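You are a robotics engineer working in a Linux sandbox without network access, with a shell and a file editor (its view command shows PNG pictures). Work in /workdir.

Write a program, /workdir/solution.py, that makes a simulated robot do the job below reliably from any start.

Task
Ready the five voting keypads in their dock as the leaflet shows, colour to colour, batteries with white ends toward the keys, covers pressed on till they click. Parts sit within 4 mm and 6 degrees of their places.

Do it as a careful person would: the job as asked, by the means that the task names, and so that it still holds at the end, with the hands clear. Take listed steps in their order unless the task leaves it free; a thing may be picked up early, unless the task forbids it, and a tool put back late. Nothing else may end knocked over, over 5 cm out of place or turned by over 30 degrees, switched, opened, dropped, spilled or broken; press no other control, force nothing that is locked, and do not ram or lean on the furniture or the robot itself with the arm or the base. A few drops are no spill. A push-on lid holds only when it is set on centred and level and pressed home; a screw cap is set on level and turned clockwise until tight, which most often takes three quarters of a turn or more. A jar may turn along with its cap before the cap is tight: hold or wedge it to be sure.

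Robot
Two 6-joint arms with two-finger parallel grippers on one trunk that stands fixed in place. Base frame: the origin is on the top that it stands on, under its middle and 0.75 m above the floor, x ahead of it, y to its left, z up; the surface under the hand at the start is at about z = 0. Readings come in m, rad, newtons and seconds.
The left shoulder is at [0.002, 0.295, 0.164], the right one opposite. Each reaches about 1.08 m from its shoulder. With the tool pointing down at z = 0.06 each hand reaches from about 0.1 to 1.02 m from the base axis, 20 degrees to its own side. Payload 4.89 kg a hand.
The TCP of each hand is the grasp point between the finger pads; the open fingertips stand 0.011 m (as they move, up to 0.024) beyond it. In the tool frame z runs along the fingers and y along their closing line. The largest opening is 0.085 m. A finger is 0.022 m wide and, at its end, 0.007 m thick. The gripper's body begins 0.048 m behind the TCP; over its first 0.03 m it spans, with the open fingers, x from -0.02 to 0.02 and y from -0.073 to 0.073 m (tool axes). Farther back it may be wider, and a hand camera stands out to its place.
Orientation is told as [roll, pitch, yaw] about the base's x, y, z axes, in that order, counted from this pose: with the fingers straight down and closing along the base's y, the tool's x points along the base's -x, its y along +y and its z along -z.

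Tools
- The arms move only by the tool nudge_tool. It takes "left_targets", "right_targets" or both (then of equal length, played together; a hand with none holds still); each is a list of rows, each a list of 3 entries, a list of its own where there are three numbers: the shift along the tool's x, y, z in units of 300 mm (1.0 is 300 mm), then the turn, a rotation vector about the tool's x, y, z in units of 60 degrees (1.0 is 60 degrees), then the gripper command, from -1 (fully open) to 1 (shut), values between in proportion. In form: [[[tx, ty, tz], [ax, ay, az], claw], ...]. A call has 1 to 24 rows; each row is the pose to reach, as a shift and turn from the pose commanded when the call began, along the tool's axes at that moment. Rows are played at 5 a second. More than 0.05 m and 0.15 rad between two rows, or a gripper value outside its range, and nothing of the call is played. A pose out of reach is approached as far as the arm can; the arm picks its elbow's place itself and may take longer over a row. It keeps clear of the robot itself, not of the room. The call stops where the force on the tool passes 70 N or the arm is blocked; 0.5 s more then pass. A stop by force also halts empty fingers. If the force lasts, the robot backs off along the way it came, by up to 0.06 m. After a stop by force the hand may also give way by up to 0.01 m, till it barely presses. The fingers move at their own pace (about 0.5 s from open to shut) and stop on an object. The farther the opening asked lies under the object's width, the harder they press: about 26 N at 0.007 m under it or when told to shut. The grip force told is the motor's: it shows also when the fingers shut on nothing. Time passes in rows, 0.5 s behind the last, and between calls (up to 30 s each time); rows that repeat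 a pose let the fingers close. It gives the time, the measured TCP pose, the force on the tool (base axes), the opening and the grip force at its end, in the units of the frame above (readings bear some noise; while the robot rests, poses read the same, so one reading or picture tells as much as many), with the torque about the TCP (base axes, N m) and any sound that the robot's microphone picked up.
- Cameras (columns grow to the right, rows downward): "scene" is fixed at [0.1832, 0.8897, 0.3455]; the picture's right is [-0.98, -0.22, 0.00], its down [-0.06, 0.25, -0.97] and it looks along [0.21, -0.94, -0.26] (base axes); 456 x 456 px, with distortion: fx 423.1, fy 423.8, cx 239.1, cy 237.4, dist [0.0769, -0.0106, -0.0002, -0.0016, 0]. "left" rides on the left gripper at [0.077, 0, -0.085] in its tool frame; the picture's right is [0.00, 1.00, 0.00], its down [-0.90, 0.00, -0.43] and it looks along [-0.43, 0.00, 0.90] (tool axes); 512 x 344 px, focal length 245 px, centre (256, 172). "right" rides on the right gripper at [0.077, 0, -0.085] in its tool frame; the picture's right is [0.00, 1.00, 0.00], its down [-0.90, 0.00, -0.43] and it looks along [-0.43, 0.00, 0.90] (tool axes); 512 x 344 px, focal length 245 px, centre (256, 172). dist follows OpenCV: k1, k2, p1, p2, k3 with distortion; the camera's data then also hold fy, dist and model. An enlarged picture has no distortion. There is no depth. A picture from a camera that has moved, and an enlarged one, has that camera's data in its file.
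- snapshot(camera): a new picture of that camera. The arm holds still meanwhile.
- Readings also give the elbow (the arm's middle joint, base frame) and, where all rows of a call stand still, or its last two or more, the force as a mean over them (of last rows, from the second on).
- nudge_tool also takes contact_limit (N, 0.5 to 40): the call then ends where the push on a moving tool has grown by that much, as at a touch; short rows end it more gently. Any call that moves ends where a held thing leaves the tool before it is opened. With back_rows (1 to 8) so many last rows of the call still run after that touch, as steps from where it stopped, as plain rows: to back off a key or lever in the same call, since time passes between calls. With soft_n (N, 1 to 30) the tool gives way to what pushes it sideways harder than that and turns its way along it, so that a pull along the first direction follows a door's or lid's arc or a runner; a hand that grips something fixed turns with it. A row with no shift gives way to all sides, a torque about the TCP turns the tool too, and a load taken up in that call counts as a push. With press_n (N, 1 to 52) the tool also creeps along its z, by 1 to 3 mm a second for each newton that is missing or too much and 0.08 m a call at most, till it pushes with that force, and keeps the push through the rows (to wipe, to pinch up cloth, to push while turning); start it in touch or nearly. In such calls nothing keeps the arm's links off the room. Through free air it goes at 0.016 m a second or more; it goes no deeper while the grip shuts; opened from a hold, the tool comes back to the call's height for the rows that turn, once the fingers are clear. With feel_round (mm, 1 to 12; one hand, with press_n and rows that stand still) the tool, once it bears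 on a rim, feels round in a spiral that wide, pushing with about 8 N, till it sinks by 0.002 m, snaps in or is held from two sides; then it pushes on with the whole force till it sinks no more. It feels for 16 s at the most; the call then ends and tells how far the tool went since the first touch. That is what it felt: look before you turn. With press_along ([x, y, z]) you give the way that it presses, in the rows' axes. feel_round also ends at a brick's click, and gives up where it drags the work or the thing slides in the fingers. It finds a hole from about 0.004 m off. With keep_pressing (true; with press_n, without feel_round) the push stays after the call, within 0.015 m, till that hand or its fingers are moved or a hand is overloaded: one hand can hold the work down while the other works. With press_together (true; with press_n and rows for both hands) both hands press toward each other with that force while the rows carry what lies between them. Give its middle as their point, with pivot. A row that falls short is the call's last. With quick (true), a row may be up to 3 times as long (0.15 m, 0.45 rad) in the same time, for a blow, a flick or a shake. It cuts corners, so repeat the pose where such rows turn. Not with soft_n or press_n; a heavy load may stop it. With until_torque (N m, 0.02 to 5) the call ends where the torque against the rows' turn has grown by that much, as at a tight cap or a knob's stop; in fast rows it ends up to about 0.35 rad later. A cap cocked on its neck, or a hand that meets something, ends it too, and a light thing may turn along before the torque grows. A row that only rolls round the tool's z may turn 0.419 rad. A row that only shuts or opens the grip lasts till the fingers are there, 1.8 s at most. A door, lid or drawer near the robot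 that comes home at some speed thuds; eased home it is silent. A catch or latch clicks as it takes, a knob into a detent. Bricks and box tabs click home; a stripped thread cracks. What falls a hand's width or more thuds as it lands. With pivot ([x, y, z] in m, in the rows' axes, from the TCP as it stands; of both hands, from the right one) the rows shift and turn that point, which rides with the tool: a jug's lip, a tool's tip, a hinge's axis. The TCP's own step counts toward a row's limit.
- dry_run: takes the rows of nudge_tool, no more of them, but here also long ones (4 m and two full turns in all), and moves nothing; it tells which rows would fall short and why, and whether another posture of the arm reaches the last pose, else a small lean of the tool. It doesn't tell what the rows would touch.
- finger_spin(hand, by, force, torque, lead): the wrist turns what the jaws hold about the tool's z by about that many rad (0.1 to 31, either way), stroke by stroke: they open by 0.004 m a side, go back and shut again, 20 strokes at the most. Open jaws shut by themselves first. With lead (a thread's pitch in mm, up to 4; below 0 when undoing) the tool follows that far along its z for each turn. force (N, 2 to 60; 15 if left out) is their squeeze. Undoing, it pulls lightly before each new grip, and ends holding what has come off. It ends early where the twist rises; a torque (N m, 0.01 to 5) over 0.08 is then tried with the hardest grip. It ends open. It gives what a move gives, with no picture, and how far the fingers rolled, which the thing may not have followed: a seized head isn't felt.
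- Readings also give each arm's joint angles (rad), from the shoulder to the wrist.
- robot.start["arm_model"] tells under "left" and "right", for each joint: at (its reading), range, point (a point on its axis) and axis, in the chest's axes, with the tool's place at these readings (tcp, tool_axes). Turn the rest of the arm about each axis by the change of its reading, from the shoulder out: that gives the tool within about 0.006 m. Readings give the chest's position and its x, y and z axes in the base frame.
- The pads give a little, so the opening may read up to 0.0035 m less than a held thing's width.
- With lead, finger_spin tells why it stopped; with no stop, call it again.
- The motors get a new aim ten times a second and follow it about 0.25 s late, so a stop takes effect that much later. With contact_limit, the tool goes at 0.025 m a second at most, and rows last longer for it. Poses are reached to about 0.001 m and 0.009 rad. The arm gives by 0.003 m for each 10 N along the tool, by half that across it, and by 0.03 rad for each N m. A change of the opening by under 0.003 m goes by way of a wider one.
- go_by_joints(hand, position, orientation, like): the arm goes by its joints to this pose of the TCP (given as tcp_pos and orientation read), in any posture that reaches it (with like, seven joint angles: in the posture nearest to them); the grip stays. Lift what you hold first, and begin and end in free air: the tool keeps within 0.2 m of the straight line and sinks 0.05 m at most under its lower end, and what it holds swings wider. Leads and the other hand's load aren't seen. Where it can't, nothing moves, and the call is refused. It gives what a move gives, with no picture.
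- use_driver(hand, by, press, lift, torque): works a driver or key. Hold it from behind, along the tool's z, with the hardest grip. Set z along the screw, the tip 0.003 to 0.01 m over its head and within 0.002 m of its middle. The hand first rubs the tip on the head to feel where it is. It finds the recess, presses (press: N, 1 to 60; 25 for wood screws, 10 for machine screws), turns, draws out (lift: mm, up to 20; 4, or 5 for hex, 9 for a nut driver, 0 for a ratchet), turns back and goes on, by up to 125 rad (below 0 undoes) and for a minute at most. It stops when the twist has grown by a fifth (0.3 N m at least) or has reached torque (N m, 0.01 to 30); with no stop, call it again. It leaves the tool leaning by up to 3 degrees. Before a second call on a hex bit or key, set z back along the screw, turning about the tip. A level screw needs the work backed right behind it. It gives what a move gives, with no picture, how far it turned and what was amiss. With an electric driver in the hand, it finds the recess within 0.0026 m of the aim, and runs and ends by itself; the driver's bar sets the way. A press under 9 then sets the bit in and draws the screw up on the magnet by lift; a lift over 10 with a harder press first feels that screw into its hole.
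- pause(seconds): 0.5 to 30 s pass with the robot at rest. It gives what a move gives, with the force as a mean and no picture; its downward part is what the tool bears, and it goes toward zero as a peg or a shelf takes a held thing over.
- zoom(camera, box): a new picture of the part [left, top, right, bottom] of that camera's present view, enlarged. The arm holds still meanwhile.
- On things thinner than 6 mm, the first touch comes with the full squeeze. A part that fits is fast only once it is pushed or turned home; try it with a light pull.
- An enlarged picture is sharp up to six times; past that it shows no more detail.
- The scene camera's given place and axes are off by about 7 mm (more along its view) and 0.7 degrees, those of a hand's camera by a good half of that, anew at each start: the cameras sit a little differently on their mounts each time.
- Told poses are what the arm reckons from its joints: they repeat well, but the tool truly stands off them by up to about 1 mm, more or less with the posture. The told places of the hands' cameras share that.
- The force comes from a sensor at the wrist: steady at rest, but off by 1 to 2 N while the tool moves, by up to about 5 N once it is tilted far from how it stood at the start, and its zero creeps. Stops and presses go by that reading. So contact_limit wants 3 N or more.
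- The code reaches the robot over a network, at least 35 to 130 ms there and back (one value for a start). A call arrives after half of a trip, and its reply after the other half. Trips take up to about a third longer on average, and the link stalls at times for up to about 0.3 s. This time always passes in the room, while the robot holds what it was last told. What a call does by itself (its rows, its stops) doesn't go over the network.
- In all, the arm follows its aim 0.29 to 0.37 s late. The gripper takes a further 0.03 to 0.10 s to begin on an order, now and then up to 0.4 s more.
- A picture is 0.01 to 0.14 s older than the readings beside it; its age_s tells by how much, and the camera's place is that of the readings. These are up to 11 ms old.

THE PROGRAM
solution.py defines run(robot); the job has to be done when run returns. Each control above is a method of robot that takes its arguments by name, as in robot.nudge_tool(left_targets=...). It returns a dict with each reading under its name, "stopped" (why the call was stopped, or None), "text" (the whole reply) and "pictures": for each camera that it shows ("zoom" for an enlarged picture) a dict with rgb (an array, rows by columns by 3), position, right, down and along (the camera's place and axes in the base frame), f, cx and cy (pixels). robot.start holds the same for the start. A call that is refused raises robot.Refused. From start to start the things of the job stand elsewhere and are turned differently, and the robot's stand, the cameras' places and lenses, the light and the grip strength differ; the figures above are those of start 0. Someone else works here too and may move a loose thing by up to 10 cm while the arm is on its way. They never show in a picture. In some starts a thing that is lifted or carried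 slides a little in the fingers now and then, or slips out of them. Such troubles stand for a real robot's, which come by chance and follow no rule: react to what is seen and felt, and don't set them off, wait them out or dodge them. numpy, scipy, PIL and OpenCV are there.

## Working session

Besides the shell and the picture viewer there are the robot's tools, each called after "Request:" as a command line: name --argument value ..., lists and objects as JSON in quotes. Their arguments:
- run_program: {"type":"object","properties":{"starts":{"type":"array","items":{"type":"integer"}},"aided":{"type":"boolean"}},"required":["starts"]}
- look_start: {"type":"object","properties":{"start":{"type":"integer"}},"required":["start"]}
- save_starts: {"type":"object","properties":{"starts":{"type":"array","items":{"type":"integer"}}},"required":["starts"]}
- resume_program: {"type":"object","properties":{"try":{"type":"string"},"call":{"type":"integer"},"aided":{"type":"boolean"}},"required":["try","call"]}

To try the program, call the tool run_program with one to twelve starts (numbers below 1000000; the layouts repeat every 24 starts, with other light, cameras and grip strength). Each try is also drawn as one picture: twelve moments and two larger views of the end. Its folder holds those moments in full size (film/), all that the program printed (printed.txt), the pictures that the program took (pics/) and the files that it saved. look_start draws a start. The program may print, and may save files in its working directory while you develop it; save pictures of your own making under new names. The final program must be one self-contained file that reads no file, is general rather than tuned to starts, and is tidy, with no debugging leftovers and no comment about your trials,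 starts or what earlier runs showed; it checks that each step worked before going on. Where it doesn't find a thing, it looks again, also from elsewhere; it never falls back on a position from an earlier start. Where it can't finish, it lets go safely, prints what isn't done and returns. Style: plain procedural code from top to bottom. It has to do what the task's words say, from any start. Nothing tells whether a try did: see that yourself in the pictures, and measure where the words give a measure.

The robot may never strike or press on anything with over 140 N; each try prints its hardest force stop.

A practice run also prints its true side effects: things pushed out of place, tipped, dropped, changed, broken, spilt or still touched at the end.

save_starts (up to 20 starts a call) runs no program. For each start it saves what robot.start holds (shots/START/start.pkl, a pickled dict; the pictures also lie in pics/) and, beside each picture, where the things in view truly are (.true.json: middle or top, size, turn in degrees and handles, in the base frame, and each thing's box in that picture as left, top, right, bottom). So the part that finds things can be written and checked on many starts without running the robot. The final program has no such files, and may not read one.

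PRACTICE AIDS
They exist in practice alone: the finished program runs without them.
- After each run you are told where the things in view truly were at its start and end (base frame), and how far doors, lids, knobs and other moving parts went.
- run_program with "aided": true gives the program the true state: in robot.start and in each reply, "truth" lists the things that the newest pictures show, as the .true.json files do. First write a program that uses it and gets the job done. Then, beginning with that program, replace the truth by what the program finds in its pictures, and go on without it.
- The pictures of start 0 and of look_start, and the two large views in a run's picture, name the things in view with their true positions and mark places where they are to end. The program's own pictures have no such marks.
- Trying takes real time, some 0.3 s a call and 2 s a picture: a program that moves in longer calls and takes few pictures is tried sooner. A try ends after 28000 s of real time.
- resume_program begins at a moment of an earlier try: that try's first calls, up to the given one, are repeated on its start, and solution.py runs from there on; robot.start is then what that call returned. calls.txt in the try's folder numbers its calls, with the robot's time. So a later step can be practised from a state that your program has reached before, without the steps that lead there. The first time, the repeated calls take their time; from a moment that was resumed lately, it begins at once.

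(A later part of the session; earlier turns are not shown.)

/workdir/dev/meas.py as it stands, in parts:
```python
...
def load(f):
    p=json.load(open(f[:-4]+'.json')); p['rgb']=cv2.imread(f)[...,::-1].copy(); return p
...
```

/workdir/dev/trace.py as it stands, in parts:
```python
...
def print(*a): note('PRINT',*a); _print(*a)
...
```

```bash
cd /workdir && sed -n 1,75p runs/016_start86/notes.txt | cut -c1-220; echo; cut -c1-150 runs/016_start73/notes.txt | sed -n 1,60p
```

```text
[8] LEAFLET [0.762, 0.156, -0.162, 0.106, 0.219, 0.0, 0.025] 12
[26] CAL right [-0.66  0.48  0.17  1.51 -0.59 -2.11] (275.1 84.8 -1.0|-0.1 0.2 -120.9)
[43] CAL left [ 0.48 -0.9   1.45  2.36  4.21 -3.98] (274.4 84.2 -0.8|-0.1 0.3 -120.6)
[49] STOCK missing [('cover', 'green')] dock (274.4 84.2 -0.8|-0.1 0.3 -120.6)
[49]  SPOTS cover green [[ 373.17 -475.88   20.  ]]
[53]  FALLEN cover green ('(372.6 -481.9 -0.7|0.0 1.2 74.9)', '0.83') q 0.86/30
[53] PICK red keypad -> ('red', 0) left cost 0.0 room 7.0 direct  (474.6 368.3 8.3|-0.1 -0.1 -91.2) grip (12.0 0.0 33.0|180.0 0.0 180.0) t=108
[58]    felt [-0.24 -0.29 -0.29] [-0.3  0.3  0.3] tipz 23.6  
[60]   picked True [-0.23  0.79 -0.31  0.2   3.42 -1.15] q 0.98/2 w 50.0
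[62]   inhand [ 0.3   0.   -0.01 -2.59 -1.82  2.81] q 0.94/1
[63]   dock [ 0.84 -0.39  0.4  -0.53 -1.3  -0.55] q 0.99/1
[65]    felt [-0.34  0.09 -5.03] [-0.4  0.2  0.8] tipz 20.9 touch 
[67] PICK green keypad -> ('green', 0) left cost 0.0 room 7.0 direct  (545.9 366.6 8.1|-1.0 -0.3 -91.3) grip (12.0 0.0 33.0|180.0 0.0 180.0) t=134
[71]    felt [ 0.47  0.29 -0.1 ] [0.3 0.2 0.4] tipz 23.3  
[73]   picked True [ 0.39  1.59 -0.08 21.48  8.15  0.31] q 1.00/2 w 50.0
[76]   inhand [-0.29  0.16 -0.    3.3  -1.34  3.63] q 0.92/1
[77]   dock [-0.7   0.05 -0.13  0.71 -0.44  0.54] q 0.97/1
[79]    felt [ 0.45  0.09 -4.68] [-0.4  0.1  0.8] tipz 20.7 touch 
[81] PICK blue keypad -> ('blue', 0) left cost 0.0 room 7.0 direct  (330.2 374.0 8.0|0.1 0.4 -91.2) grip (12.0 0.0 33.0|180.0 0.0 180.0) t=153
[86]    felt [ 0.55 -0.27 -0.38] [-0.2  0.2  0.6] tipz 23.7  
[88]   picked True [ 1.57  1.49  0.17 -0.83 -3.87 -0.67] q 0.99/2 w 50.0
[91]   inhand [-0.05  0.14 -0.26 -0.98 -8.36 -0.91] q 0.95/1
[92]   dock [-0.7  -0.14  0.12  0.53  0.47  0.67] q 1.00/1
[94]    felt [-0.3   0.24 -4.77] [-0.1  0.7  0.8] tipz 21.3 touch 
[96] PICK orange keypad -> ('orange', 0) left cost 0.0 room 7.0 direct  (402.7 370.0 8.4|0.0 0.2 -91.2) grip (12.0 0.0 33.0|180.0 0.0 180.0) t=172
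[100]    felt [ 0.64 -0.55  0.12] [0.  0.2 0.2] tipz 23.2  
[102]   picked True [-0.26  0.91 -0.23 -2.8   1.46 -1.11] q 0.99/2 w 50.0
[105]   inhand [-0.31  0.12 -3.78  3.77  5.96  6.38] q 0.99/51
[106]   dock [-0.45  0.09 -0.17  0.13 -0.08  0.02] q 0.93/1
[108]    felt [ 0.15 -0.43 -4.81] [-0.1  0.1  1.3] tipz 24.4 touch 
[110] PICK yellow keypad -> ('yellow', 0) right cost 8.4 room 7.0 FETCH  (222.6 419.8 10.3|0.2 -0.4 58.4) grip (9.8 0.0 34.8|180.0 11.5 180.0) t=195
[116]   DRY right hand would fall short: row 12, 13, 14 (row 12: the arm would meet the other arm; short by 0.008 m and 0.0 rad; another posture of the arm reaches the last pose)
[116]   NO APPROACH right (220.4 415.5 113.7|179.8 11.8 -121.7)
[116]   picked False [ 0.  0. -0. -0.  0.  0.] q 0.93/1 
[116] PICK yellow keypad -> ('yellow', 0) right cost 8.5 room 7.0 FETCH  (222.6 419.8 10.3|0.2 -0.4 58.4) grip (9.8 0.0 34.8|180.0 -11.5 -0.0) t=213
[118]   DRY right hand would fall short: row 12, 13, 14 (row 12: the arm would meet the other arm; short by 0.006 m and 0.07 rad; another posture of the arm reaches the last pose)
[118]   NO APPROACH right (220.4 415.5 113.7|-179.8 -11.8 58.3)
[118]   picked False [ 0.  0. -0. -0.  0.  0.] q 0.93/1 
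[118] PICK yellow keypad -> ('yellow', 0) right cost 10.0 room 7.0 FETCH  (222.6 419.8 10.3|0.2 -0.4 58.4) grip (9.8 0.0 30.8|180.0 11.5 180.0) t=217
[119]   DRY right hand would fall short: row 12, 13, 14, 15 (row 12: the arm would meet the other arm; short by 0.006 m and 0.07 rad; another posture of the arm reaches the last pose)
[119]   NO APPROACH right (220.4 415.5 109.7|179.8 11.8 -121.7)
[119]   picked False [ 0.  0. -0. -0.  0.  0.] q 0.93/1 
[119] PICK yellow keypad -> ('yellow', 0) right cost 11.0 room 7.0 FETCH  (222.6 419.8 10.3|0.2 -0.4 58.4) grip (19.8 0.0 34.8|180.0 11.5 180.0) t=217
[120]   DRY right hand would fall short: row 13, 14 (row 13: the arm would meet the other arm; short by 0.003 m and 0.035 rad; another posture of the arm reaches the last pose)
[120]   NO APPROACH right (225.7 424.0 113.7|179.8 11.8 -121.7)
[120]   picked False [ 0.  0. -0. -0.  0.  0.] q 0.93/1 
[120] PICK yellow keypad -> ('yellow', 0) right cost 12.3 room 7.0 FETCH  (222.6 419.8 10.3|0.2 -0.4 58.4) grip (9.8 0.0 30.8|180.0 -11.5 -0.0) t=217
[121]   DRY right hand would fall short: row 12, 13, 14 (row 12: the arm would meet the other arm; short by 0.007 m and 0.07 rad; another posture of the arm reaches the last pose)
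[121]   NO APPROACH right (220.4 415.5 109.7|-179.8 -11.8 58.3)
[121]   picked False [ 0.  0. -0. -0.  0.  0.] q 0.93/1 
[121] PICK yellow keypad -> ('yellow', 0) right cost 13.3 room 7.0 FETCH  (222.6 419.8 10.3|0.2 -0.4 58.4) grip (19.8 0.0 34.8|180.0 -11.5 -0.0) t=217
[122]   DRY right hand would fall short: row 13 (row 13: the arm would meet the other arm; short by 0.034 m and 0.035 rad; another posture of the arm reaches the last pose)
[122]   NO APPROACH right (225.7 424.0 113.7|-179.8 -11.8 58.3)
[122]   picked False [ 0.  0. -0. -0.  0.  0.] q 0.93/1 
[122] PICK yellow keypad -> ('yellow', 0) right cost 14.4 room 7.0 FETCH  (222.6 419.8 10.3|0.2 -0.4 58.4) grip (7.5 0.0 35.7|180.0 22.9 180.0) t=217
[123]   DRY right hand would fall short: row 12, 13, 14, 15 (row 12: the arm would meet the other arm; short by 0.011 m and 0.122 rad; no clear posture reaches the last pose from here; it does with the tool turned by [-0
[123]   NO APPROACH right (212.2 402.2 110.3|179.7 23.3 -121.7)
[123]   picked False [ 0.  0. -0. -0.  0.  0.] q 0.93/1 
[123] PICK yellow keypad -> ('yellow', 0) right cost 15.7 room 7.0 FETCH  (222.6 419.8 10.3|0.2 -0.4 58.4) grip (7.5 0.0 35.7|180.0 -22.9 -0.0) t=217
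[124]   DRY right hand would fall short: row 11, 12, 13, 14 (row 11: the arm would meet the other arm; short by 0.009 m and 0.105 rad; no clear posture reaches the last pose from here; it does with the tool turned by [0.
[124]   NO APPROACH right (212.2 402.2 110.3|-179.7 -23.3 58.3)
[124]   picked False [ 0.  0. -0. -0.  0.  0.] q 0.93/1 
[124] PICK yellow keypad -> ('yellow', 0) right cost 16.8 room 7.0 FETCH  (222.6 419.8 10.3|0.2 -0.4 58.4) grip (9.8 0.0 26.8|180.0 11.5 180.0) t=217
[125]   DRY right hand would fall short: row 12, 13, 14, 15 (row 12: the arm would meet the other arm; short by 0.006 m and 0.07 rad; another posture of the arm reaches the last pose)
[125]   NO APPROACH right (220.4 415.5 105.7|179.8 11.8 -121.7)
[125]   picked False [ 0.  0. -0. -0.  0.  0.] q 0.93/1 
[125] PICK yellow keypad -> ('yellow', 0) right cost 17.8 room 7.0 FETCH  (222.6 419.8 10.3|0.2 -0.4 58.4) grip (19.8 0.0 30.8|180.0 11.5 180.0) t=217
[126]   DRY right hand would fall short: row 13 (row 13: the arm would meet the other arm; short by 0.004 m and 0.035 rad; another posture of the arm reaches the last pose)
[126]   NO APPROACH right (225.7 424.0 109.7|179.8 11.8 -121.7)
[126]   picked False [ 0.  0. -0. -0.  0.  0.] q 0.93/1 
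[126] PICK yellow keypad -> ('yellow', 0) right cost 19.1 room 7.0 FETCH  (222.6 419.8 10.3|0.2 -0.4 58.4) grip (9.8 0.0 26.8|180.0 -11.5 -0.0) t=217
[127]   DRY right hand would fall short: row 12, 13, 14 (row 12: the arm would meet the other arm; short by 0.007 m and 0.07 rad; another posture of the arm reaches the last pose)
[127]   NO APPROACH right (220.4 415.5 105.7|-179.8 -11.8 58.3)
[127]   picked False [ 0.  0. -0. -0.  0.  0.] q 0.93/1 
[127] PICK yellow keypad -> ('yellow', 0) right cost 20.1 room 7.0 FETCH  (222.6 419.8 10.3|0.2 -0.4 58.4) grip (19.8 0.0 30.8|180.0 -11.5 -0.0) t=217

[8] LEAFLET [0.678, 0.192, 0.047, 0.103, 0.222, 0.0, 0.025] 11
[26] CAL right [-1.55  1.05 -2.45  4.43 -8.09  1.52] (290.7 119.9 -0.3|0.1 0.2 -0.4)
[43] CAL left [ 0.89 -2.57 -2.82  2.7   0.96 -2.31] (290.7 120.5 -0.4|0.0 0.3 0.5)
[49] STOCK missing [] dock (290.7 120.5 -0.4|0.0 0.3 0.5)
[49] PICK red keypad -> ('red', 0) left cost 0.0 room 7.0 direct  (434.3 412.8 8.1|0.3 0.1 -87.5) grip (12.0 0.0 33.0|180.0 0.0 180.0) t=91
[53]    felt [ 0.19  0.21 -0.63] [ 0.4 -0.2  0.3] tipz 24.3  
[55]   picked True [-0.41  0.88  0.22 -8.55 -0.56 -1.1 ] q 0.98/2 w 50.0
[57]   inhand [ 0.38  0.29 -0.03 -6.43 -9.35 -2.54] q 0.94/1
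[58]   dock [ 1.14 -0.65  0.05 -0.84 -1.59 -1.36] q 1.00/1
[60]    felt [-0.22  0.02 -4.99] [-0.8 -0.2 -0.2] tipz 20.9 touch 
[62] PICK green keypad -> ('green', 0) left cost 0.0 room 7.0 direct  (505.8 415.7 7.9|-0.7 -0.1 -87.5) grip (12.0 0.0 33.0|180.0 0.0 180.0) t=117
[66]    felt [ 0.26  0.29 -0.77] [-0.3  0.2  0.6] tipz 24.4  
[68]   picked True [ 0.31  1.55  0.39 12.7   3.59 -1.1 ] q 0.99/2 w 50.0
[70]   inhand [ 0.04  0.29 -0.01 -7.03 -5.53 -1.76] q 0.97/1
[71]   dock [-1.28  0.09  0.03  1.03 -0.29  1.03] q 1.00/1
[73]    felt [-0.14  0.6  -5.07] [ 0.2 -0.1  0.5] tipz 21.9 touch 
[75] PICK blue keypad -> ('blue', 0) left cost 0.0 room 7.0 direct  (289.7 409.2 8.1|-0.3 0.3 -87.6) grip (12.0 0.0 33.0|180.0 0.0 180.0) t=137
[76]   DRY left hand would fall short: row 14 (row 14: the arm would meet the robot's body; short by 0.004 m and 0.0 rad; no clear posture reaches the
[76]   NO APPROACH left (290.8 396.7 111.0|-179.7 -0.3 92.4)
[76]   picked False [ 0.  0.  0.  0.  0. -0.] q 1.00/1 
[76] PICK orange keypad -> ('orange', 0) left cost 0.0 room 7.0 direct  (440.9 151.5 0.6|0.3 0.5 -75.3) grip (12.0 0.0 33.0|180.0 0.0 180.0) t=137
[80]    felt [-0.13 -0.04 -0.4 ] [-0.2 -0.1 -0.1] tipz 16.2  
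[82]   picked True [-0.05 -1.06 -0.07 -6.79 -6.32  2.02] q 1.00/2 w 50.0
[84]   inhand [-0.3   0.3  -0.4  -1.61 -4.53  3.7 ] q 0.96/1
[85]   dock [-0.96  0.38 -0.12 -0.66 -0.2   0.03] q 1.00/1
[88]    felt [-0.32 -0.25 -5.1 ] [-0.3  0.1  0.6] tipz 21.5 touch 
[90] PICK yellow keypad -> ('yellow', 0) right cost 1.2 room 7.0 direct  (96.5 242.6 0.0|0.4 -0.4 4.1) grip (12.0 0.0 33.0|180.0 0.0 180.0) t=158
[100]    felt [ 0.3  -0.31 -0.07] [0.2 0.2 0.5] tipz 16.0  
[102]   picked True [-3.49  1.55  0.71 -1.99  6.74  2.58] q 0.99/2 w 50.0
[104]   inhand [  0.06  -0.04  -0.43  -1.77 -10.84  -1.47] q 0.99/1
[105]   dock [  0.58  -0.11   0.26   1.77  -0.7  -16.78] q 1.00/1
[108]    felt [ 0.07  0.18 -4.55] [-0.4 -0.8  0.1] tipz 21.1 touch 
[110] PICK blue keypad -> ('blue', 0) right cost 1.0 room 7.0 direct  (289.7 409.2 8.1|-0.3 0.3 -87.6) grip (12.0 0.0 33.0|180.0 0.0 180.0) t=196
[115]    felt [ 0.25 -0.29 -0.4 ] [ 0.7  0.3 -0.1] tipz 24.6  
[117]   picked True [  1.25   1.82   0.85   3.24  -3.09 -15.85] q 1.00/2 w 50.0
[119]   inhand [ 0.05  0.11 -0.31  5.77 -4.08 -3.56] q 0.99/1
[120]   dock [ 1.03 -0.01  0.08 -0.19  0.07  1.22] q 1.00/1
[122]    felt [-0.08 -0.11 -4.58] [-0.6  0.2  0.8] tipz 21.6 touch 
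[124] PICK battery -> ('red', 1) right cost 0.0 room 7.0 direct  (104.8 -171.1 -0.0|0.0 -0.3 -92.4) grip (0.0 0.0 26.8|180.0 0.0 180.0) t=216
[129]    felt [-0.41  1.11  0.33] [-0.1 -0.5 -0.1] tipz 3.0  
[131]   picked True [ -0.16   0.02   0.04  -0.06   5.24 -18.97] q 1.00/2 w 14.5
[134]   inhand [  0.94  -0.1   -0.26  -0.   -50.97   3.17] q 1.00/1
[135]   keypad [-1.21 -0.42  0.65  0.26  0.32 -3.08] q 0.95/1
[137]    felt [-0.01 -0.24 -0.52] [-0.2 -0.7 -0.3] tipz 30.0  
[141]    felt [-0.08  0.08 -8.  ] [-0.2 -0.1 -0.3] tipz 33.2 touch 
[142]    stop/sound: None snap
[142]    press 14 [0.22 0.58 6.2 ] [-1.   0.  13.8] tipz 27.0 snap
[143] PICK battery -> ('yellow', 1) right cost 0.0 room 7.0 direct  (33.1 -163.7 -0.0|-0.0 0.9 165.0) grip (0.0 0.0 26.8|180.0 0.0 180.0) t=242
[149]    felt [ 0.06 -0.54 -1.71] [-0.8 -0.5  0.5] tipz 5.0  
[151]   picked True [ -0.01   0.05   0.     0.08 -21.22 -10.81] q 1.00/2 w 14.5
[154]   inhand [  0.38  -0.06  -0.12  -0.   -28.42   3.31] q 1.00/1
[155]   keypad [-0.88  0.45  0.74 -3.23  1.16 -1.22] q 0.98/1
[158]    felt [ 0.04 -0.84 -0.02] [-0.1  0.1 -0.2] tipz 29.3  
[163]    felt [-0.07  0.47 -7.4 ] [-0.4  0.   0.1] tipz 32.6 touch 
[164]    stop/sound: None snap
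[164]    press 14 [-0.21  0.71  5.8 ] [-1.6 -1.1 13.5] tipz 26.8 snap
[165] PICK battery -> ('green', 1) right cost 0.0 room 7.0 direct  (611.3 -274.8 -0.0|-0.0 -0.2 103.2) grip (0.0 0.0 26.8|180.0 0.0 180.0) t=278
[169]    felt [ 0.05 -0.11 -1.63] [-0.5  0.1  0.6] tipz 5.0  
[171]   picked True [ 0.77  0.05  0.07 -0.01 -0.84 -2.04] q 1.00/2 w 14.5
[173]   inhand [-0.27 -0.11  0.68 -0.   -2.56  4.36] q 1.00/1
```

View /workdir/runs/016_start86/film.png

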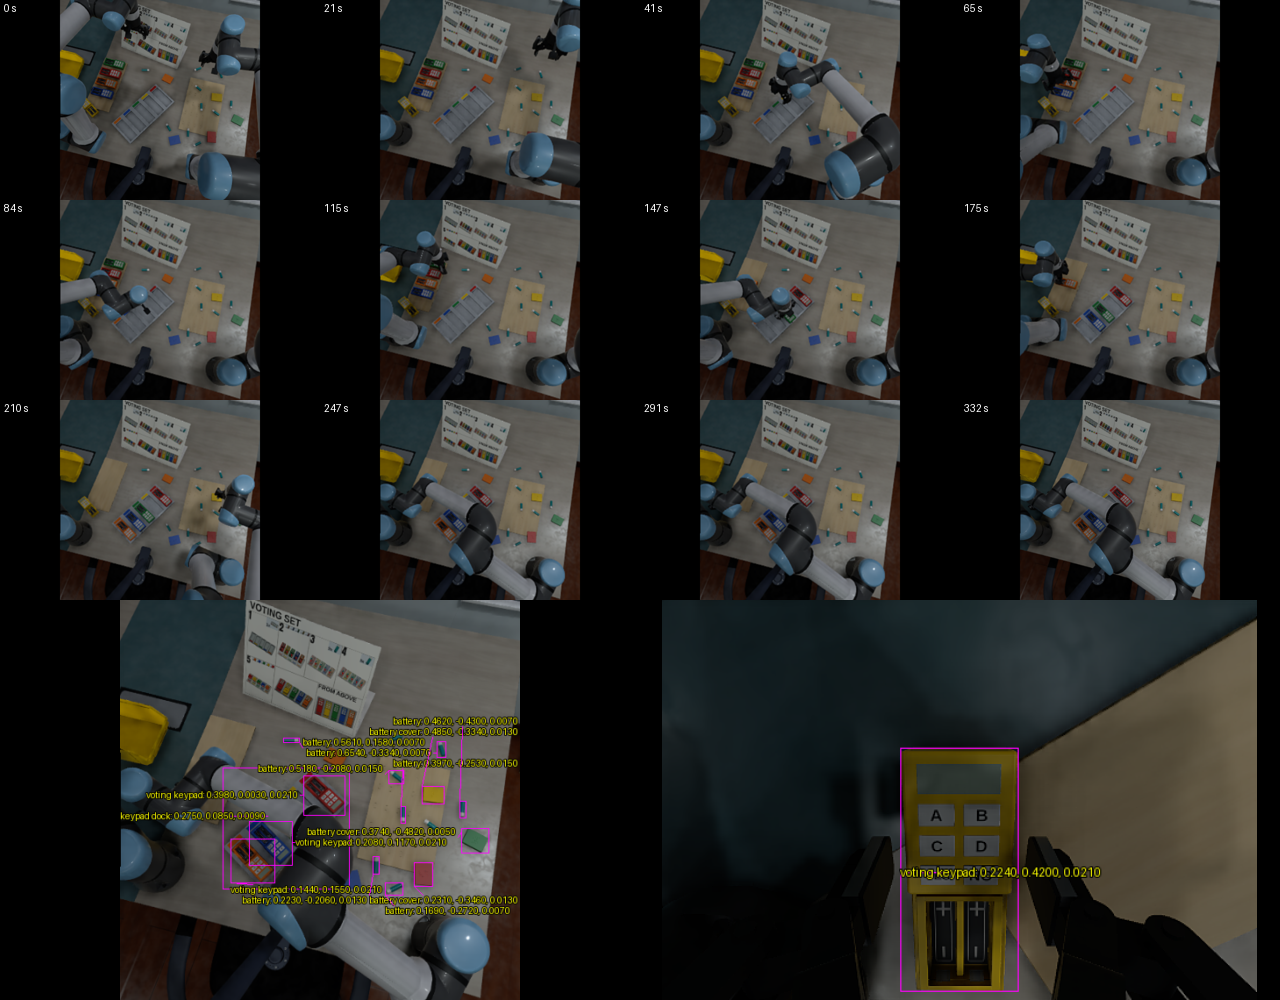

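```bash
cd /workdir && sed -n 76,150p runs/016_start86/notes.txt | cut -c1-330 | grep -v "picked False\|NO APPROACH" | head -50; python3 - <<'EOF'
import pickle,numpy as np
st,L=pickle.load(open('/workdir/runs/016_start86/log.pkl','rb'))
for i in range(128,145):
    n,k,r=L[i]
    if n=='nudge_tool':
        print(i,n,len(k.get('right_targets',[])),r['right_tcp_pos'],r['right_orientation'],r['right_joint angles'],r['stopped'])
        print('    ',r['text'][:200].replace('\n',' | '))
print(L[116][2]['text'] if L[116][0]=='dry_run' else L[115][2]['text'])
print(L[113][2]['left_joint angles'],L[113][2]['left_tcp_pos'],L[113][2]['left_elbow'])
EOF
```

```text
[133]    felt [-0.06  0.34 -0.81] [-0.2 -1.2  0.9] tipz 21.4  
[135] PRINT Setback: the right arm was held up.
[136] PRINT Setback: the right arm was held up.
[137] PRINT Setback: the right arm was held up.
[138] PRINT Setback: the right arm was held up.
[139] PRINT Setback: the right arm was held up.
[140] PRINT Setback: the right arm was held up.
[141] PRINT Setback: the right arm was held up.
[142] PRINT Setback: the right arm was held up.
[143] PRINT Setback: the right arm was held up.
[144] PRINT Setback: the right arm was held up.
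[145] PRINT Setback: the right arm was held up.
[146] PRINT Setback: the right arm was held up.
[147] PRINT Setback: the right arm was held up.
[148] PRINT Setback: the right arm was held up.
[149] PRINT Setback: the right arm was held up.
[150] PRINT Setback: the right arm was held up.
[151] PRINT Setback: the right arm was held up.
[152] PRINT Setback: the right arm was held up.
[153] PRINT Setback: the right arm was held up.
[154] PRINT Setback: the right arm was held up.
[155] PRINT Setback: the right arm was held up.
[156] PRINT Setback: the right arm was held up.
[157] PRINT Setback: the right arm was held up.
[158] PRINT Setback: the right arm was held up.
[159] PRINT Setback: the right arm was held up.
[160] PRINT Setback: the right arm was held up.
[161] PRINT Setback: the right arm was held up.
[162] PRINT Setback: the right arm was held up.
[163] PRINT Setback: the right arm was held up.
[164] PRINT Setback: the right arm was held up.
[165] PRINT Setback: the right arm was held up.
[166] PRINT Setback: the right arm was held up.
[167] PRINT Setback: the right arm was held up.
[168] PRINT Setback: the right arm was held up.
[169] PRINT Setback: the right arm was held up.
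[170] PRINT Setback: the right arm was held up.
[171] PRINT Setback: the right arm was held up.
[172] PRINT Setback: the right arm was held up.
[173] PRINT Setback: the right arm was held up.
[174] PRINT Setback: the right arm was held up.
[175] PRINT Setback: the right arm was held up.
[176] PRINT Setback: the right arm was held up.
[177] PRINT Setback: the right arm was held up.
[178] PRINT Setback: the right arm was held up.
[179] PRINT Setback: the right arm was held up.
[180] PRINT Setback: the right arm was held up.
[181] PRINT Setback: the right arm was held up.
[182] PRINT Setback: the right arm was held up.
[183] PRINT Setback: the right arm was held up.
128 nudge_tool 15 [0.2262, 0.4221, 0.1104] [-0.009, 0.208, -2.138] [1.23, 0.874, 0.0, 0.981, 2.058, 1.609, -2.92] None
     clock: 222.3 | left_tcp_pos: [-0.2032, 0.7466, 0.4013] | left_orientation: [0.003, 0.0, 2.571] | left_contact_force: [-0.3, -0.1, 0.6] | left_mean force: [-0.09, 0.09, 0.56] | left_torque: [0.01, -0.03, 0.0] | le
130 nudge_tool 4 [0.2329, 0.4312, 0.0635] [-0.002, 0.202, -2.138] [1.227, 0.946, 0.0, 0.967, 2.112, 1.613, -2.923] None
     clock: 224.0 | left_tcp_pos: [-0.2032, 0.7466, 0.4013] | left_orientation: [0.003, 0.0, 2.571] | left_contact_force: [-0.4, -0.1, 0.5] | left_mean force: [-0.3, 0.06, 0.55] | left_torque: [0.03, -0.04, 0.0] | lef
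131 nudge_tool 2 [0.2323, 0.433, 0.0636] [-0.002, 0.202, -2.138] [1.229, 0.951, 0.0, 0.958, 2.107, 1.613, -2.922] None
     clock: 225.1 | left_tcp_pos: [-0.2032, 0.7465, 0.4013] | left_orientation: [0.003, 0.0, 2.571] | left_contact_force: [-0.3, 0.0, 0.3] | left_torque: [0.01, -0.03, 0.0] | left_grip_width: 0.0587 | left_finger_forc
132 nudge_tool 10 [0.2352, 0.437, 0.0392] [-0.002, 0.202, -2.138] [1.227, 0.988, 0.0, 0.953, 2.138, 1.613, -2.923] None
     clock: 227.8 | left_tcp_pos: [-0.2031, 0.7466, 0.4013] | left_orientation: [0.003, 0.0, 2.571] | left_contact_force: [-0.1, -0.1, 0.3] | left_torque: [0.03, -0.02, -0.01] | left_grip_width: 0.0587 | left_finger_f
133 nudge_tool 2 [0.2351, 0.437, 0.0396] [-0.003, 0.204, -2.138] [1.227, 0.986, 0.0, 0.953, 2.14, 1.613, -2.923] None
     clock: 229.8 | left_tcp_pos: [-0.2032, 0.7466, 0.4013] | left_orientation: [0.003, 0.0, 2.571] | left_contact_force: [-0.1, -0.1, 0.3] | left_mean force: [-0.15, 0.08, 0.29] | left_torque: [0.02, -0.01, -0.01] | 
134 nudge_tool 2 [0.2351, 0.4369, 0.0611] [-0.003, 0.202, -2.138] [1.227, 0.965, 0.0, 0.937, 2.101, 1.613, -2.923] None
     clock: 230.9 | left_tcp_pos: [-0.2032, 0.7466, 0.4013] | left_orientation: [0.003, 0.0, 2.571] | left_contact_force: [-0.1, 0.2, 0.3] | left_torque: [-0.02, -0.01, -0.01] | left_grip_width: 0.0587 | left_finger_f
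135 nudge_tool 2 [0.2352, 0.4369, 0.0611] [-0.003, 0.202, -2.138] [1.227, 0.965, 0.0, 0.937, 2.101, 1.613, -2.923] None
     clock: 231.8 | left_tcp_pos: [-0.2032, 0.7466, 0.4013] | left_orientation: [0.003, 0.0, 2.571] | left_contact_force: [0.0, 0.3, 0.4] | left_torque: [-0.03, 0.0, 0.0] | left_grip_width: 0.0587 | left_finger_force:
136 nudge_tool 2 [0.2351, 0.4369, 0.0611] [-0.003, 0.202, -2.138] [1.227, 0.965, 0.0, 0.937, 2.101, 1.613, -2.923] None
     clock: 232.7 | left_tcp_pos: [-0.2032, 0.7466, 0.4013] | left_orientation: [0.003, 0.0, 2.571] | left_contact_force: [0.0, 0.3, 0.4] | left_torque: [-0.03, 0.01, 0.0] | left_grip_width: 0.0587 | left_finger_force
137 nudge_tool 2 [0.2352, 0.4369, 0.0611] [-0.003, 0.202, -2.138] [1.227, 0.965, 0.0, 0.937, 2.101, 1.613, -2.923] None
     clock: 233.6 | left_tcp_pos: [-0.2032, 0.7466, 0.4013] | left_orientation: [0.003, 0.0, 2.571] | left_contact_force: [0.0, 0.4, 0.2] | left_torque: [-0.04, 0.01, -0.01] | left_grip_width: 0.0587 | left_finger_for
138 nudge_tool 2 [0.2352, 0.4369, 0.0611] [-0.003, 0.202, -2.138] [1.227, 0.965, 0.0, 0.937, 2.101, 1.613, -2.923] None
     clock: 234.5 | left_tcp_pos: [-0.2032, 0.7466, 0.4013] | left_orientation: [0.003, 0.0, 2.571] | left_contact_force: [-0.4, 0.3, 0.4] | left_torque: [-0.03, -0.05, 0.0] | left_grip_width: 0.0587 | left_finger_for
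139 nudge_tool 2 [0.2351, 0.4369, 0.0611] [-0.003, 0.202, -2.138] [1.227, 0.965, 0.0, 0.937, 2.101, 1.613, -2.923] None
     clock: 235.4 | left_tcp_pos: [-0.2032, 0.7466, 0.4013] | left_orientation: [0.003, 0.0, 2.571] | left_contact_force: [-0.3, 0.3, 0.4] | left_torque: [-0.04, -0.04, -0.01] | left_grip_width: 0.0587 | left_finger_f
140 nudge_tool 2 [0.2352, 0.4369, 0.0611] [-0.003, 0.202, -2.138] [1.227, 0.965, 0.0, 0.937, 2.101, 1.613, -2.923] None
     clock: 236.3 | left_tcp_pos: [-0.2032, 0.7466, 0.4013] | left_orientation: [0.003, 0.0, 2.571] | left_contact_force: [-0.2, 0.3, 0.6] | left_torque: [-0.04, -0.02, 0.0] | left_grip_width: 0.0587 | left_finger_for
141 nudge_tool 2 [0.2352, 0.4369, 0.0611] [-0.003, 0.202, -2.138] [1.227, 0.965, 0.0, 0.937, 2.101, 1.613, -2.923] None
     clock: 237.2 | left_tcp_pos: [-0.2032, 0.7466, 0.4013] | left_orientation: [0.003, 0.0, 2.571] | left_contact_force: [-0.1, 0.2, 0.6] | left_torque: [-0.02, 0.01, 0.0] | left_grip_width: 0.0587 | left_finger_forc
142 nudge_tool 2 [0.2351, 0.4369, 0.0611] [-0.003, 0.202, -2.138] [1.227, 0.965, 0.0, 0.937, 2.101, 1.613, -2.923] None
     clock: 238.1 | left_tcp_pos: [-0.2032, 0.7466, 0.4013] | left_orientation: [0.003, 0.0, 2.571] | left_contact_force: [-0.1, 0.0, 0.6] | left_torque: [0.01, 0.0, 0.0] | left_grip_width: 0.0587 | left_finger_force:
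143 nudge_tool 2 [0.2352, 0.4369, 0.0611] [-0.003, 0.202, -2.138] [1.227, 0.965, 0.0, 0.937, 2.101, 1.613, -2.923] None
     clock: 239.0 | left_tcp_pos: [-0.2032, 0.7466, 0.4013] | left_orientation: [0.003, 0.0, 2.571] | left_contact_force: [0.0, 0.2, 0.4] | left_torque: [-0.01, 0.0, 0.0] | left_grip_width: 0.0587 | left_finger_force:
144 nudge_tool 2 [0.2351, 0.4369, 0.0611] [-0.003, 0.202, -2.138] [1.227, 0.965, 0.0, 0.937, 2.101, 1.613, -2.923] None
     clock: 239.9 | left_tcp_pos: [-0.2032, 0.7466, 0.4013] | left_orientation: [0.003, 0.0, 2.571] | left_contact_force: [0.1, 0.0, 0.2] | left_torque: [0.01, 0.03, 0.0] | left_grip_width: 0.0587 | left_finger_force:
right hand would fall short: row 12, 13, 14 (row 12: the arm would meet the other arm; short by 0.008 m and 0.0 rad; another posture of the arm reaches the last pose)
[-2.573, -0.211, 0.0, 1.618, 1.407, 1.574, -0.002] [-0.2032, 0.7466, 0.4014] [0.139, 0.3781, 0.5798]
```

```bash
cd /workdir && python3 - <<'EOF'
import pickle,numpy as np,json
st,L=pickle.load(open('/workdir/runs/016_start86/log.pkl','rb'))
for i in (133,134,135):
    n,k,r=L[i]; print(i,k,r['stopped']); print(r['text'][-900:]); print()
print(json.dumps(st['arm_model']))
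for i in range(115,128):
    if L[i][0]=='dry_run': print(i,L[i][2]['text'])
EOF
grep -h "DRY\|WIGGLE\|NOT LOW\|Setback\|FETCH\|SPOTS\|FALLEN" runs/016_start73/notes.txt runs/016_start95/notes.txt | cut -c1-300
```

```text
133 {'right_targets': [[[1.8503717077085943e-16, 2.312964634635743e-17, 4.625929269271486e-17], [1.3835240096060143e-17, 2.2977115701984565e-18, 5.698791732259874e-18], 1.0], [[1.8503717077085943e-16, 2.312964634635743e-17, 4.625929269271486e-17], [1.3835240096060143e-17, 2.2977115701984565e-18, 5.698791732259874e-18], 1.0]]} None
clock: 229.8
left_tcp_pos: [-0.2032, 0.7466, 0.4013]
left_orientation: [0.003, 0.0, 2.571]
left_contact_force: [-0.1, -0.1, 0.3]
left_mean force: [-0.15, 0.08, 0.29]
left_torque: [0.02, -0.01, -0.01]
left_grip_width: 0.0587
left_finger_force: 0.0
left_joint angles: [-2.573, -0.211, 0.0, 1.618, 1.407, 1.574, -0.002]
left_elbow: [0.139, 0.3781, 0.5798]
right_tcp_pos: [0.2351, 0.437, 0.0396]
right_orientation: [-0.003, 0.204, -2.138]
right_contact_force: [-0.4, -1.7, 0.7]
right_mean force: [-0.39, -1.58, 0.94]
right_torque: [0.24, -0.04, 0.03]
right_grip_width: 0.05
right_finger_force: 38.5
right_joint angles: [1.227, 0.986, 0.0, 0.953, 2.14, 1.613, -2.923]
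right_elbow: [0.173, -0.0842, 0.398]
right joints allow a turn about the tool's z of: [3.665, 0.0]
chest position: [0.0, -0.0, 0.1638]
chest axes: [[1.0, 0.0, 0.0], [0.0, 1.0, 0.0], [0.0, 0.0, 1.0]]

134 {'right_targets': [[[0.014351668982201898, 0.0002771808922639429, -0.0714735145485305], [1.7286471463942267e-17, 2.2977115701984565e-18, 6.391788718426042e-18], 1.0], [[0.028703337964403424, 0.0005543617845278511, -0.14294702909706106], [2.7769885637957553e-17, 2.2977115701984565e-18, 7.166314761788229e-18], 1.0]]} None
pos: [-0.2032, 0.7466, 0.4013]
left_orientation: [0.003, 0.0, 2.571]
left_contact_force: [-0.1, 0.2, 0.3]
left_torque: [-0.02, -0.01, -0.01]
left_grip_width: 0.0587
left_finger_force: 0.1
left_joint angles: [-2.573, -0.211, 0.0, 1.618, 1.407, 1.574, -0.002]
left_elbow: [0.139, 0.3781, 0.5798]
right_tcp_pos: [0.2351, 0.4369, 0.0611]
right_orientation: [-0.003, 0.202, -2.138]
right_contact_force: [-0.3, -1.8, -1.0]
right_torque: [0.28, -0.02, 0.0]
right_grip_width: 0.05
right_finger_force: 38.5
right_joint angles: [1.227, 0.965, 0.0, 0.937, 2.101, 1.613, -2.923]
right_elbow: [0.171, -0.089, 0.4061]
right hand out of reach, approached as far as the arm can: row 2 (row 2: the arm would meet the other arm; short by 0.022 m and 0.0 rad)
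right joints allow a turn about the tool's z of: [0.0, 0.0]
chest position: [0.0, -0.0, 0.1638]
chest axes: [[1.0, 0.0, 0.0], [0.0, 1.0, 0.0], [0.0, 0.0, 1.0]]

135 {'right_targets': [[[0.015422922407410205, -0.00022592902598992753, -0.07530944940085967], [-1.230117874949468e-17, 1.5330399201909314e-17, 9.601985132062216e-17], 1.0], [[0.03084584481482041, -0.00045185805197999385, -0.15061889880171928], [-1.8567944635737165e-17, 2.8313196410321714e-17, 1.6682034074343376e-16], 1.0]]} None
_tcp_pos: [-0.2032, 0.7466, 0.4013]
left_orientation: [0.003, 0.0, 2.571]
left_contact_force: [0.0, 0.3, 0.4]
left_torque: [-0.03, 0.0, 0.0]
left_grip_width: 0.0587
left_finger_force: 0.0
left_joint angles: [-2.573, -0.211, 0.0, 1.618, 1.407, 1.574, -0.002]
left_elbow: [0.139, 0.3781, 0.5798]
right_tcp_pos: [0.2352, 0.4369, 0.0611]
right_orientation: [-0.003, 0.202, -2.138]
right_contact_force: [-0.4, -1.7, -0.9]
right_torque: [0.26, -0.04, 0.0]
right_grip_width: 0.05
right_finger_force: 38.4
right_joint angles: [1.227, 0.965, 0.0, 0.937, 2.101, 1.613, -2.923]
right_elbow: [0.171, -0.089, 0.4061]
right hand out of reach, approached as far as the arm can: row 1 (row 1: the arm would meet the other arm; short by 0.023 m and 0.0 rad)
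right joints allow a turn about the tool's z of: [0.0, 0.0]
chest position: [0.0, -0.0, 0.1638]
chest axes: [[1.0, 0.0, 0.0], [0.0, 1.0, 0.0], [0.0, 0.0, 1.0]]

{"left": {"at": [0.14364, 0.25115, 0.0, 1.50779, 1.75859, 1.56957, 0.14329], "range": [[-2.96706, 2.96706], [-1.65806, 1.95477], [0.0, 0.0], [0.03491, 2.86234], [-1.15192, 4.76475], [-2.96706, 2.96706], [-3.05433, 3.05433]], "point": [[0.06, 0.42, 0.0], [0.0403, 0.2834, 0.0], [0.0403, 0.2834, 0.0], [0.1635, 0.398, 0.4117], [0.5447, 0.3429, 0.3384], [0.5265, 0.2172, 0.3384], [0.6254, 0.2027, 0.2383]], "axis": [[0.0, 0.0, -1.0], [0.1431, 0.9897, 0.0], [0.0, 0.0, 0.0], [0.1431, 0.9897, 0.0], [-0.1431, -0.9897, 0.0], [0.9897, -0.1431, -0.0005], [0.0007, 0.0012, 1.0]], "slides": [false, false, false, false, false, false, false], "tcp": [0.6253, 0.2026, 0.0963], "tool_axes": [[-1.0, 0.0002, 0.0007], [0.0002, 1.0, -0.0012], [-0.0007, -0.0012, -1.0]]}, "right": {"at": [0.12514, -0.04084, 0.0, 1.70257, 1.66208, 1.57027, 0.12619], "range": [[-2.96706, 2.96706], [-1.65806, 1.95477], [0.0, 0.0], [0.03491, 2.86234], [-1.15192, 4.76475], [-2.96706, 2.96706], [-3.05433, 3.05433]], "point": [[0.06, -0.42, 0.0], [0.0428, -0.2831, 0.0], [0.0428, -0.2831, 0.0], [0.0419, -0.4152, 0.4247], [0.4292, -0.3665, 0.3891], [0.4134, -0.2405, 0.3891], [0.5126, -0.228, 0.2891]], "axis": [[0.0, 0.0, 1.0], [-0.1247, 0.9922, 0.0], [0.0, 0.0, 0.0], [-0.1247, 0.9922, 0.0], [0.1247, -0.9922, 0.0], [-0.9922, -0.1247, -0.0004], [0.0004, 0.0005, -1.0]], "slides": [false, false, false, false, false, false, false], "tcp": [0.5127, -0.2279, 0.1471], "tool_axes": [[-1.0, 0.0011, -0.0004], [0.0011, 1.0, 0.0005], [0.0004, 0.0005, -1.0]]}}
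115 right hand would fall short: row 12, 13, 14 (row 12: the arm would meet the other arm; short by 0.008 m and 0.0 rad; another posture of the arm reaches the last pose)
117 right hand would fall short: row 12, 13, 14 (row 12: the arm would meet the other arm; short by 0.006 m and 0.07 rad; another posture of the arm reaches the last pose)
118 right hand would fall short: row 12, 13, 14, 15 (row 12: the arm would meet the other arm; short by 0.006 m and 0.07 rad; another posture of the arm reaches the last pose)
119 right hand would fall short: row 13, 14 (row 13: the arm would meet the other arm; short by 0.003 m and 0.035 rad; another posture of the arm reaches the last pose)
120 right hand would fall short: row 12, 13, 14 (row 12: the arm would meet the other arm; short by 0.007 m and 0.07 rad; another posture of the arm reaches the last pose)
121 right hand would fall short: row 13 (row 13: the arm would meet the other arm; short by 0.034 m and 0.035 rad; another posture of the arm reaches the last pose)
122 right hand would fall short: row 12, 13, 14, 15 (row 12: the arm would meet the other arm; short by 0.011 m and 0.122 rad; no clear posture reaches the last pose from here; it does with the tool turned by [-0.227, 0.14, 0.0] rad about the base axes)
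123 right hand would fall short: row 11, 12, 13, 14 (row 11: the arm would meet the other arm; short by 0.009 m and 0.105 rad; no clear posture reaches the last pose from here; it does with the tool turned by [0.122, 0.209, 0.105] rad about the base axes)
124 right hand would fall short: row 12, 13, 14, 15 (row 12: the arm would meet the other arm; short by 0.006 m and 0.07 rad; another posture of the arm reaches the last pose)
125 right hand would fall short: row 13 (row 13: the arm would meet the other arm; short by 0.004 m and 0.035 rad; another posture of the arm reaches the last pose)
126 right hand would fall short: row 12, 13, 14 (row 12: the arm would meet the other arm; short by 0.007 m and 0.07 rad; another posture of the arm reaches the last pose)
127 every row is in reach
[76]   DRY left hand would fall short: row 14 (row 14: the arm would meet the robot's body; short by 0.004 m and 0.0 rad; no clear posture reaches the last pose from here; it does with the tool turned by [-0.017, 0.262, 0.0] rad about the base axes)
[112]   DRY right hand would fall short: row 11, 12, 13 (row 11: the arm would meet the other arm; short by 0.019 m and 0.017 rad; no clear posture reaches the last pose from here; it does with the tool turned by [0.122, 0.227, 0.0] rad about the base axes)
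[126]    WIGGLE 0.0015 [-0.22 -0.09  7.6 ] [-1.1  0.2  3.1] tipz 20.1 
[279]   DRY right hand would fall short: row 16 (row 16: the arm would meet the robot's body; short by 0.015 m and 0.0 rad; no clear posture reaches the last pose from here; it does with the tool turned by [-0.209, 0.157, 0.0] rad about the base axes)
```

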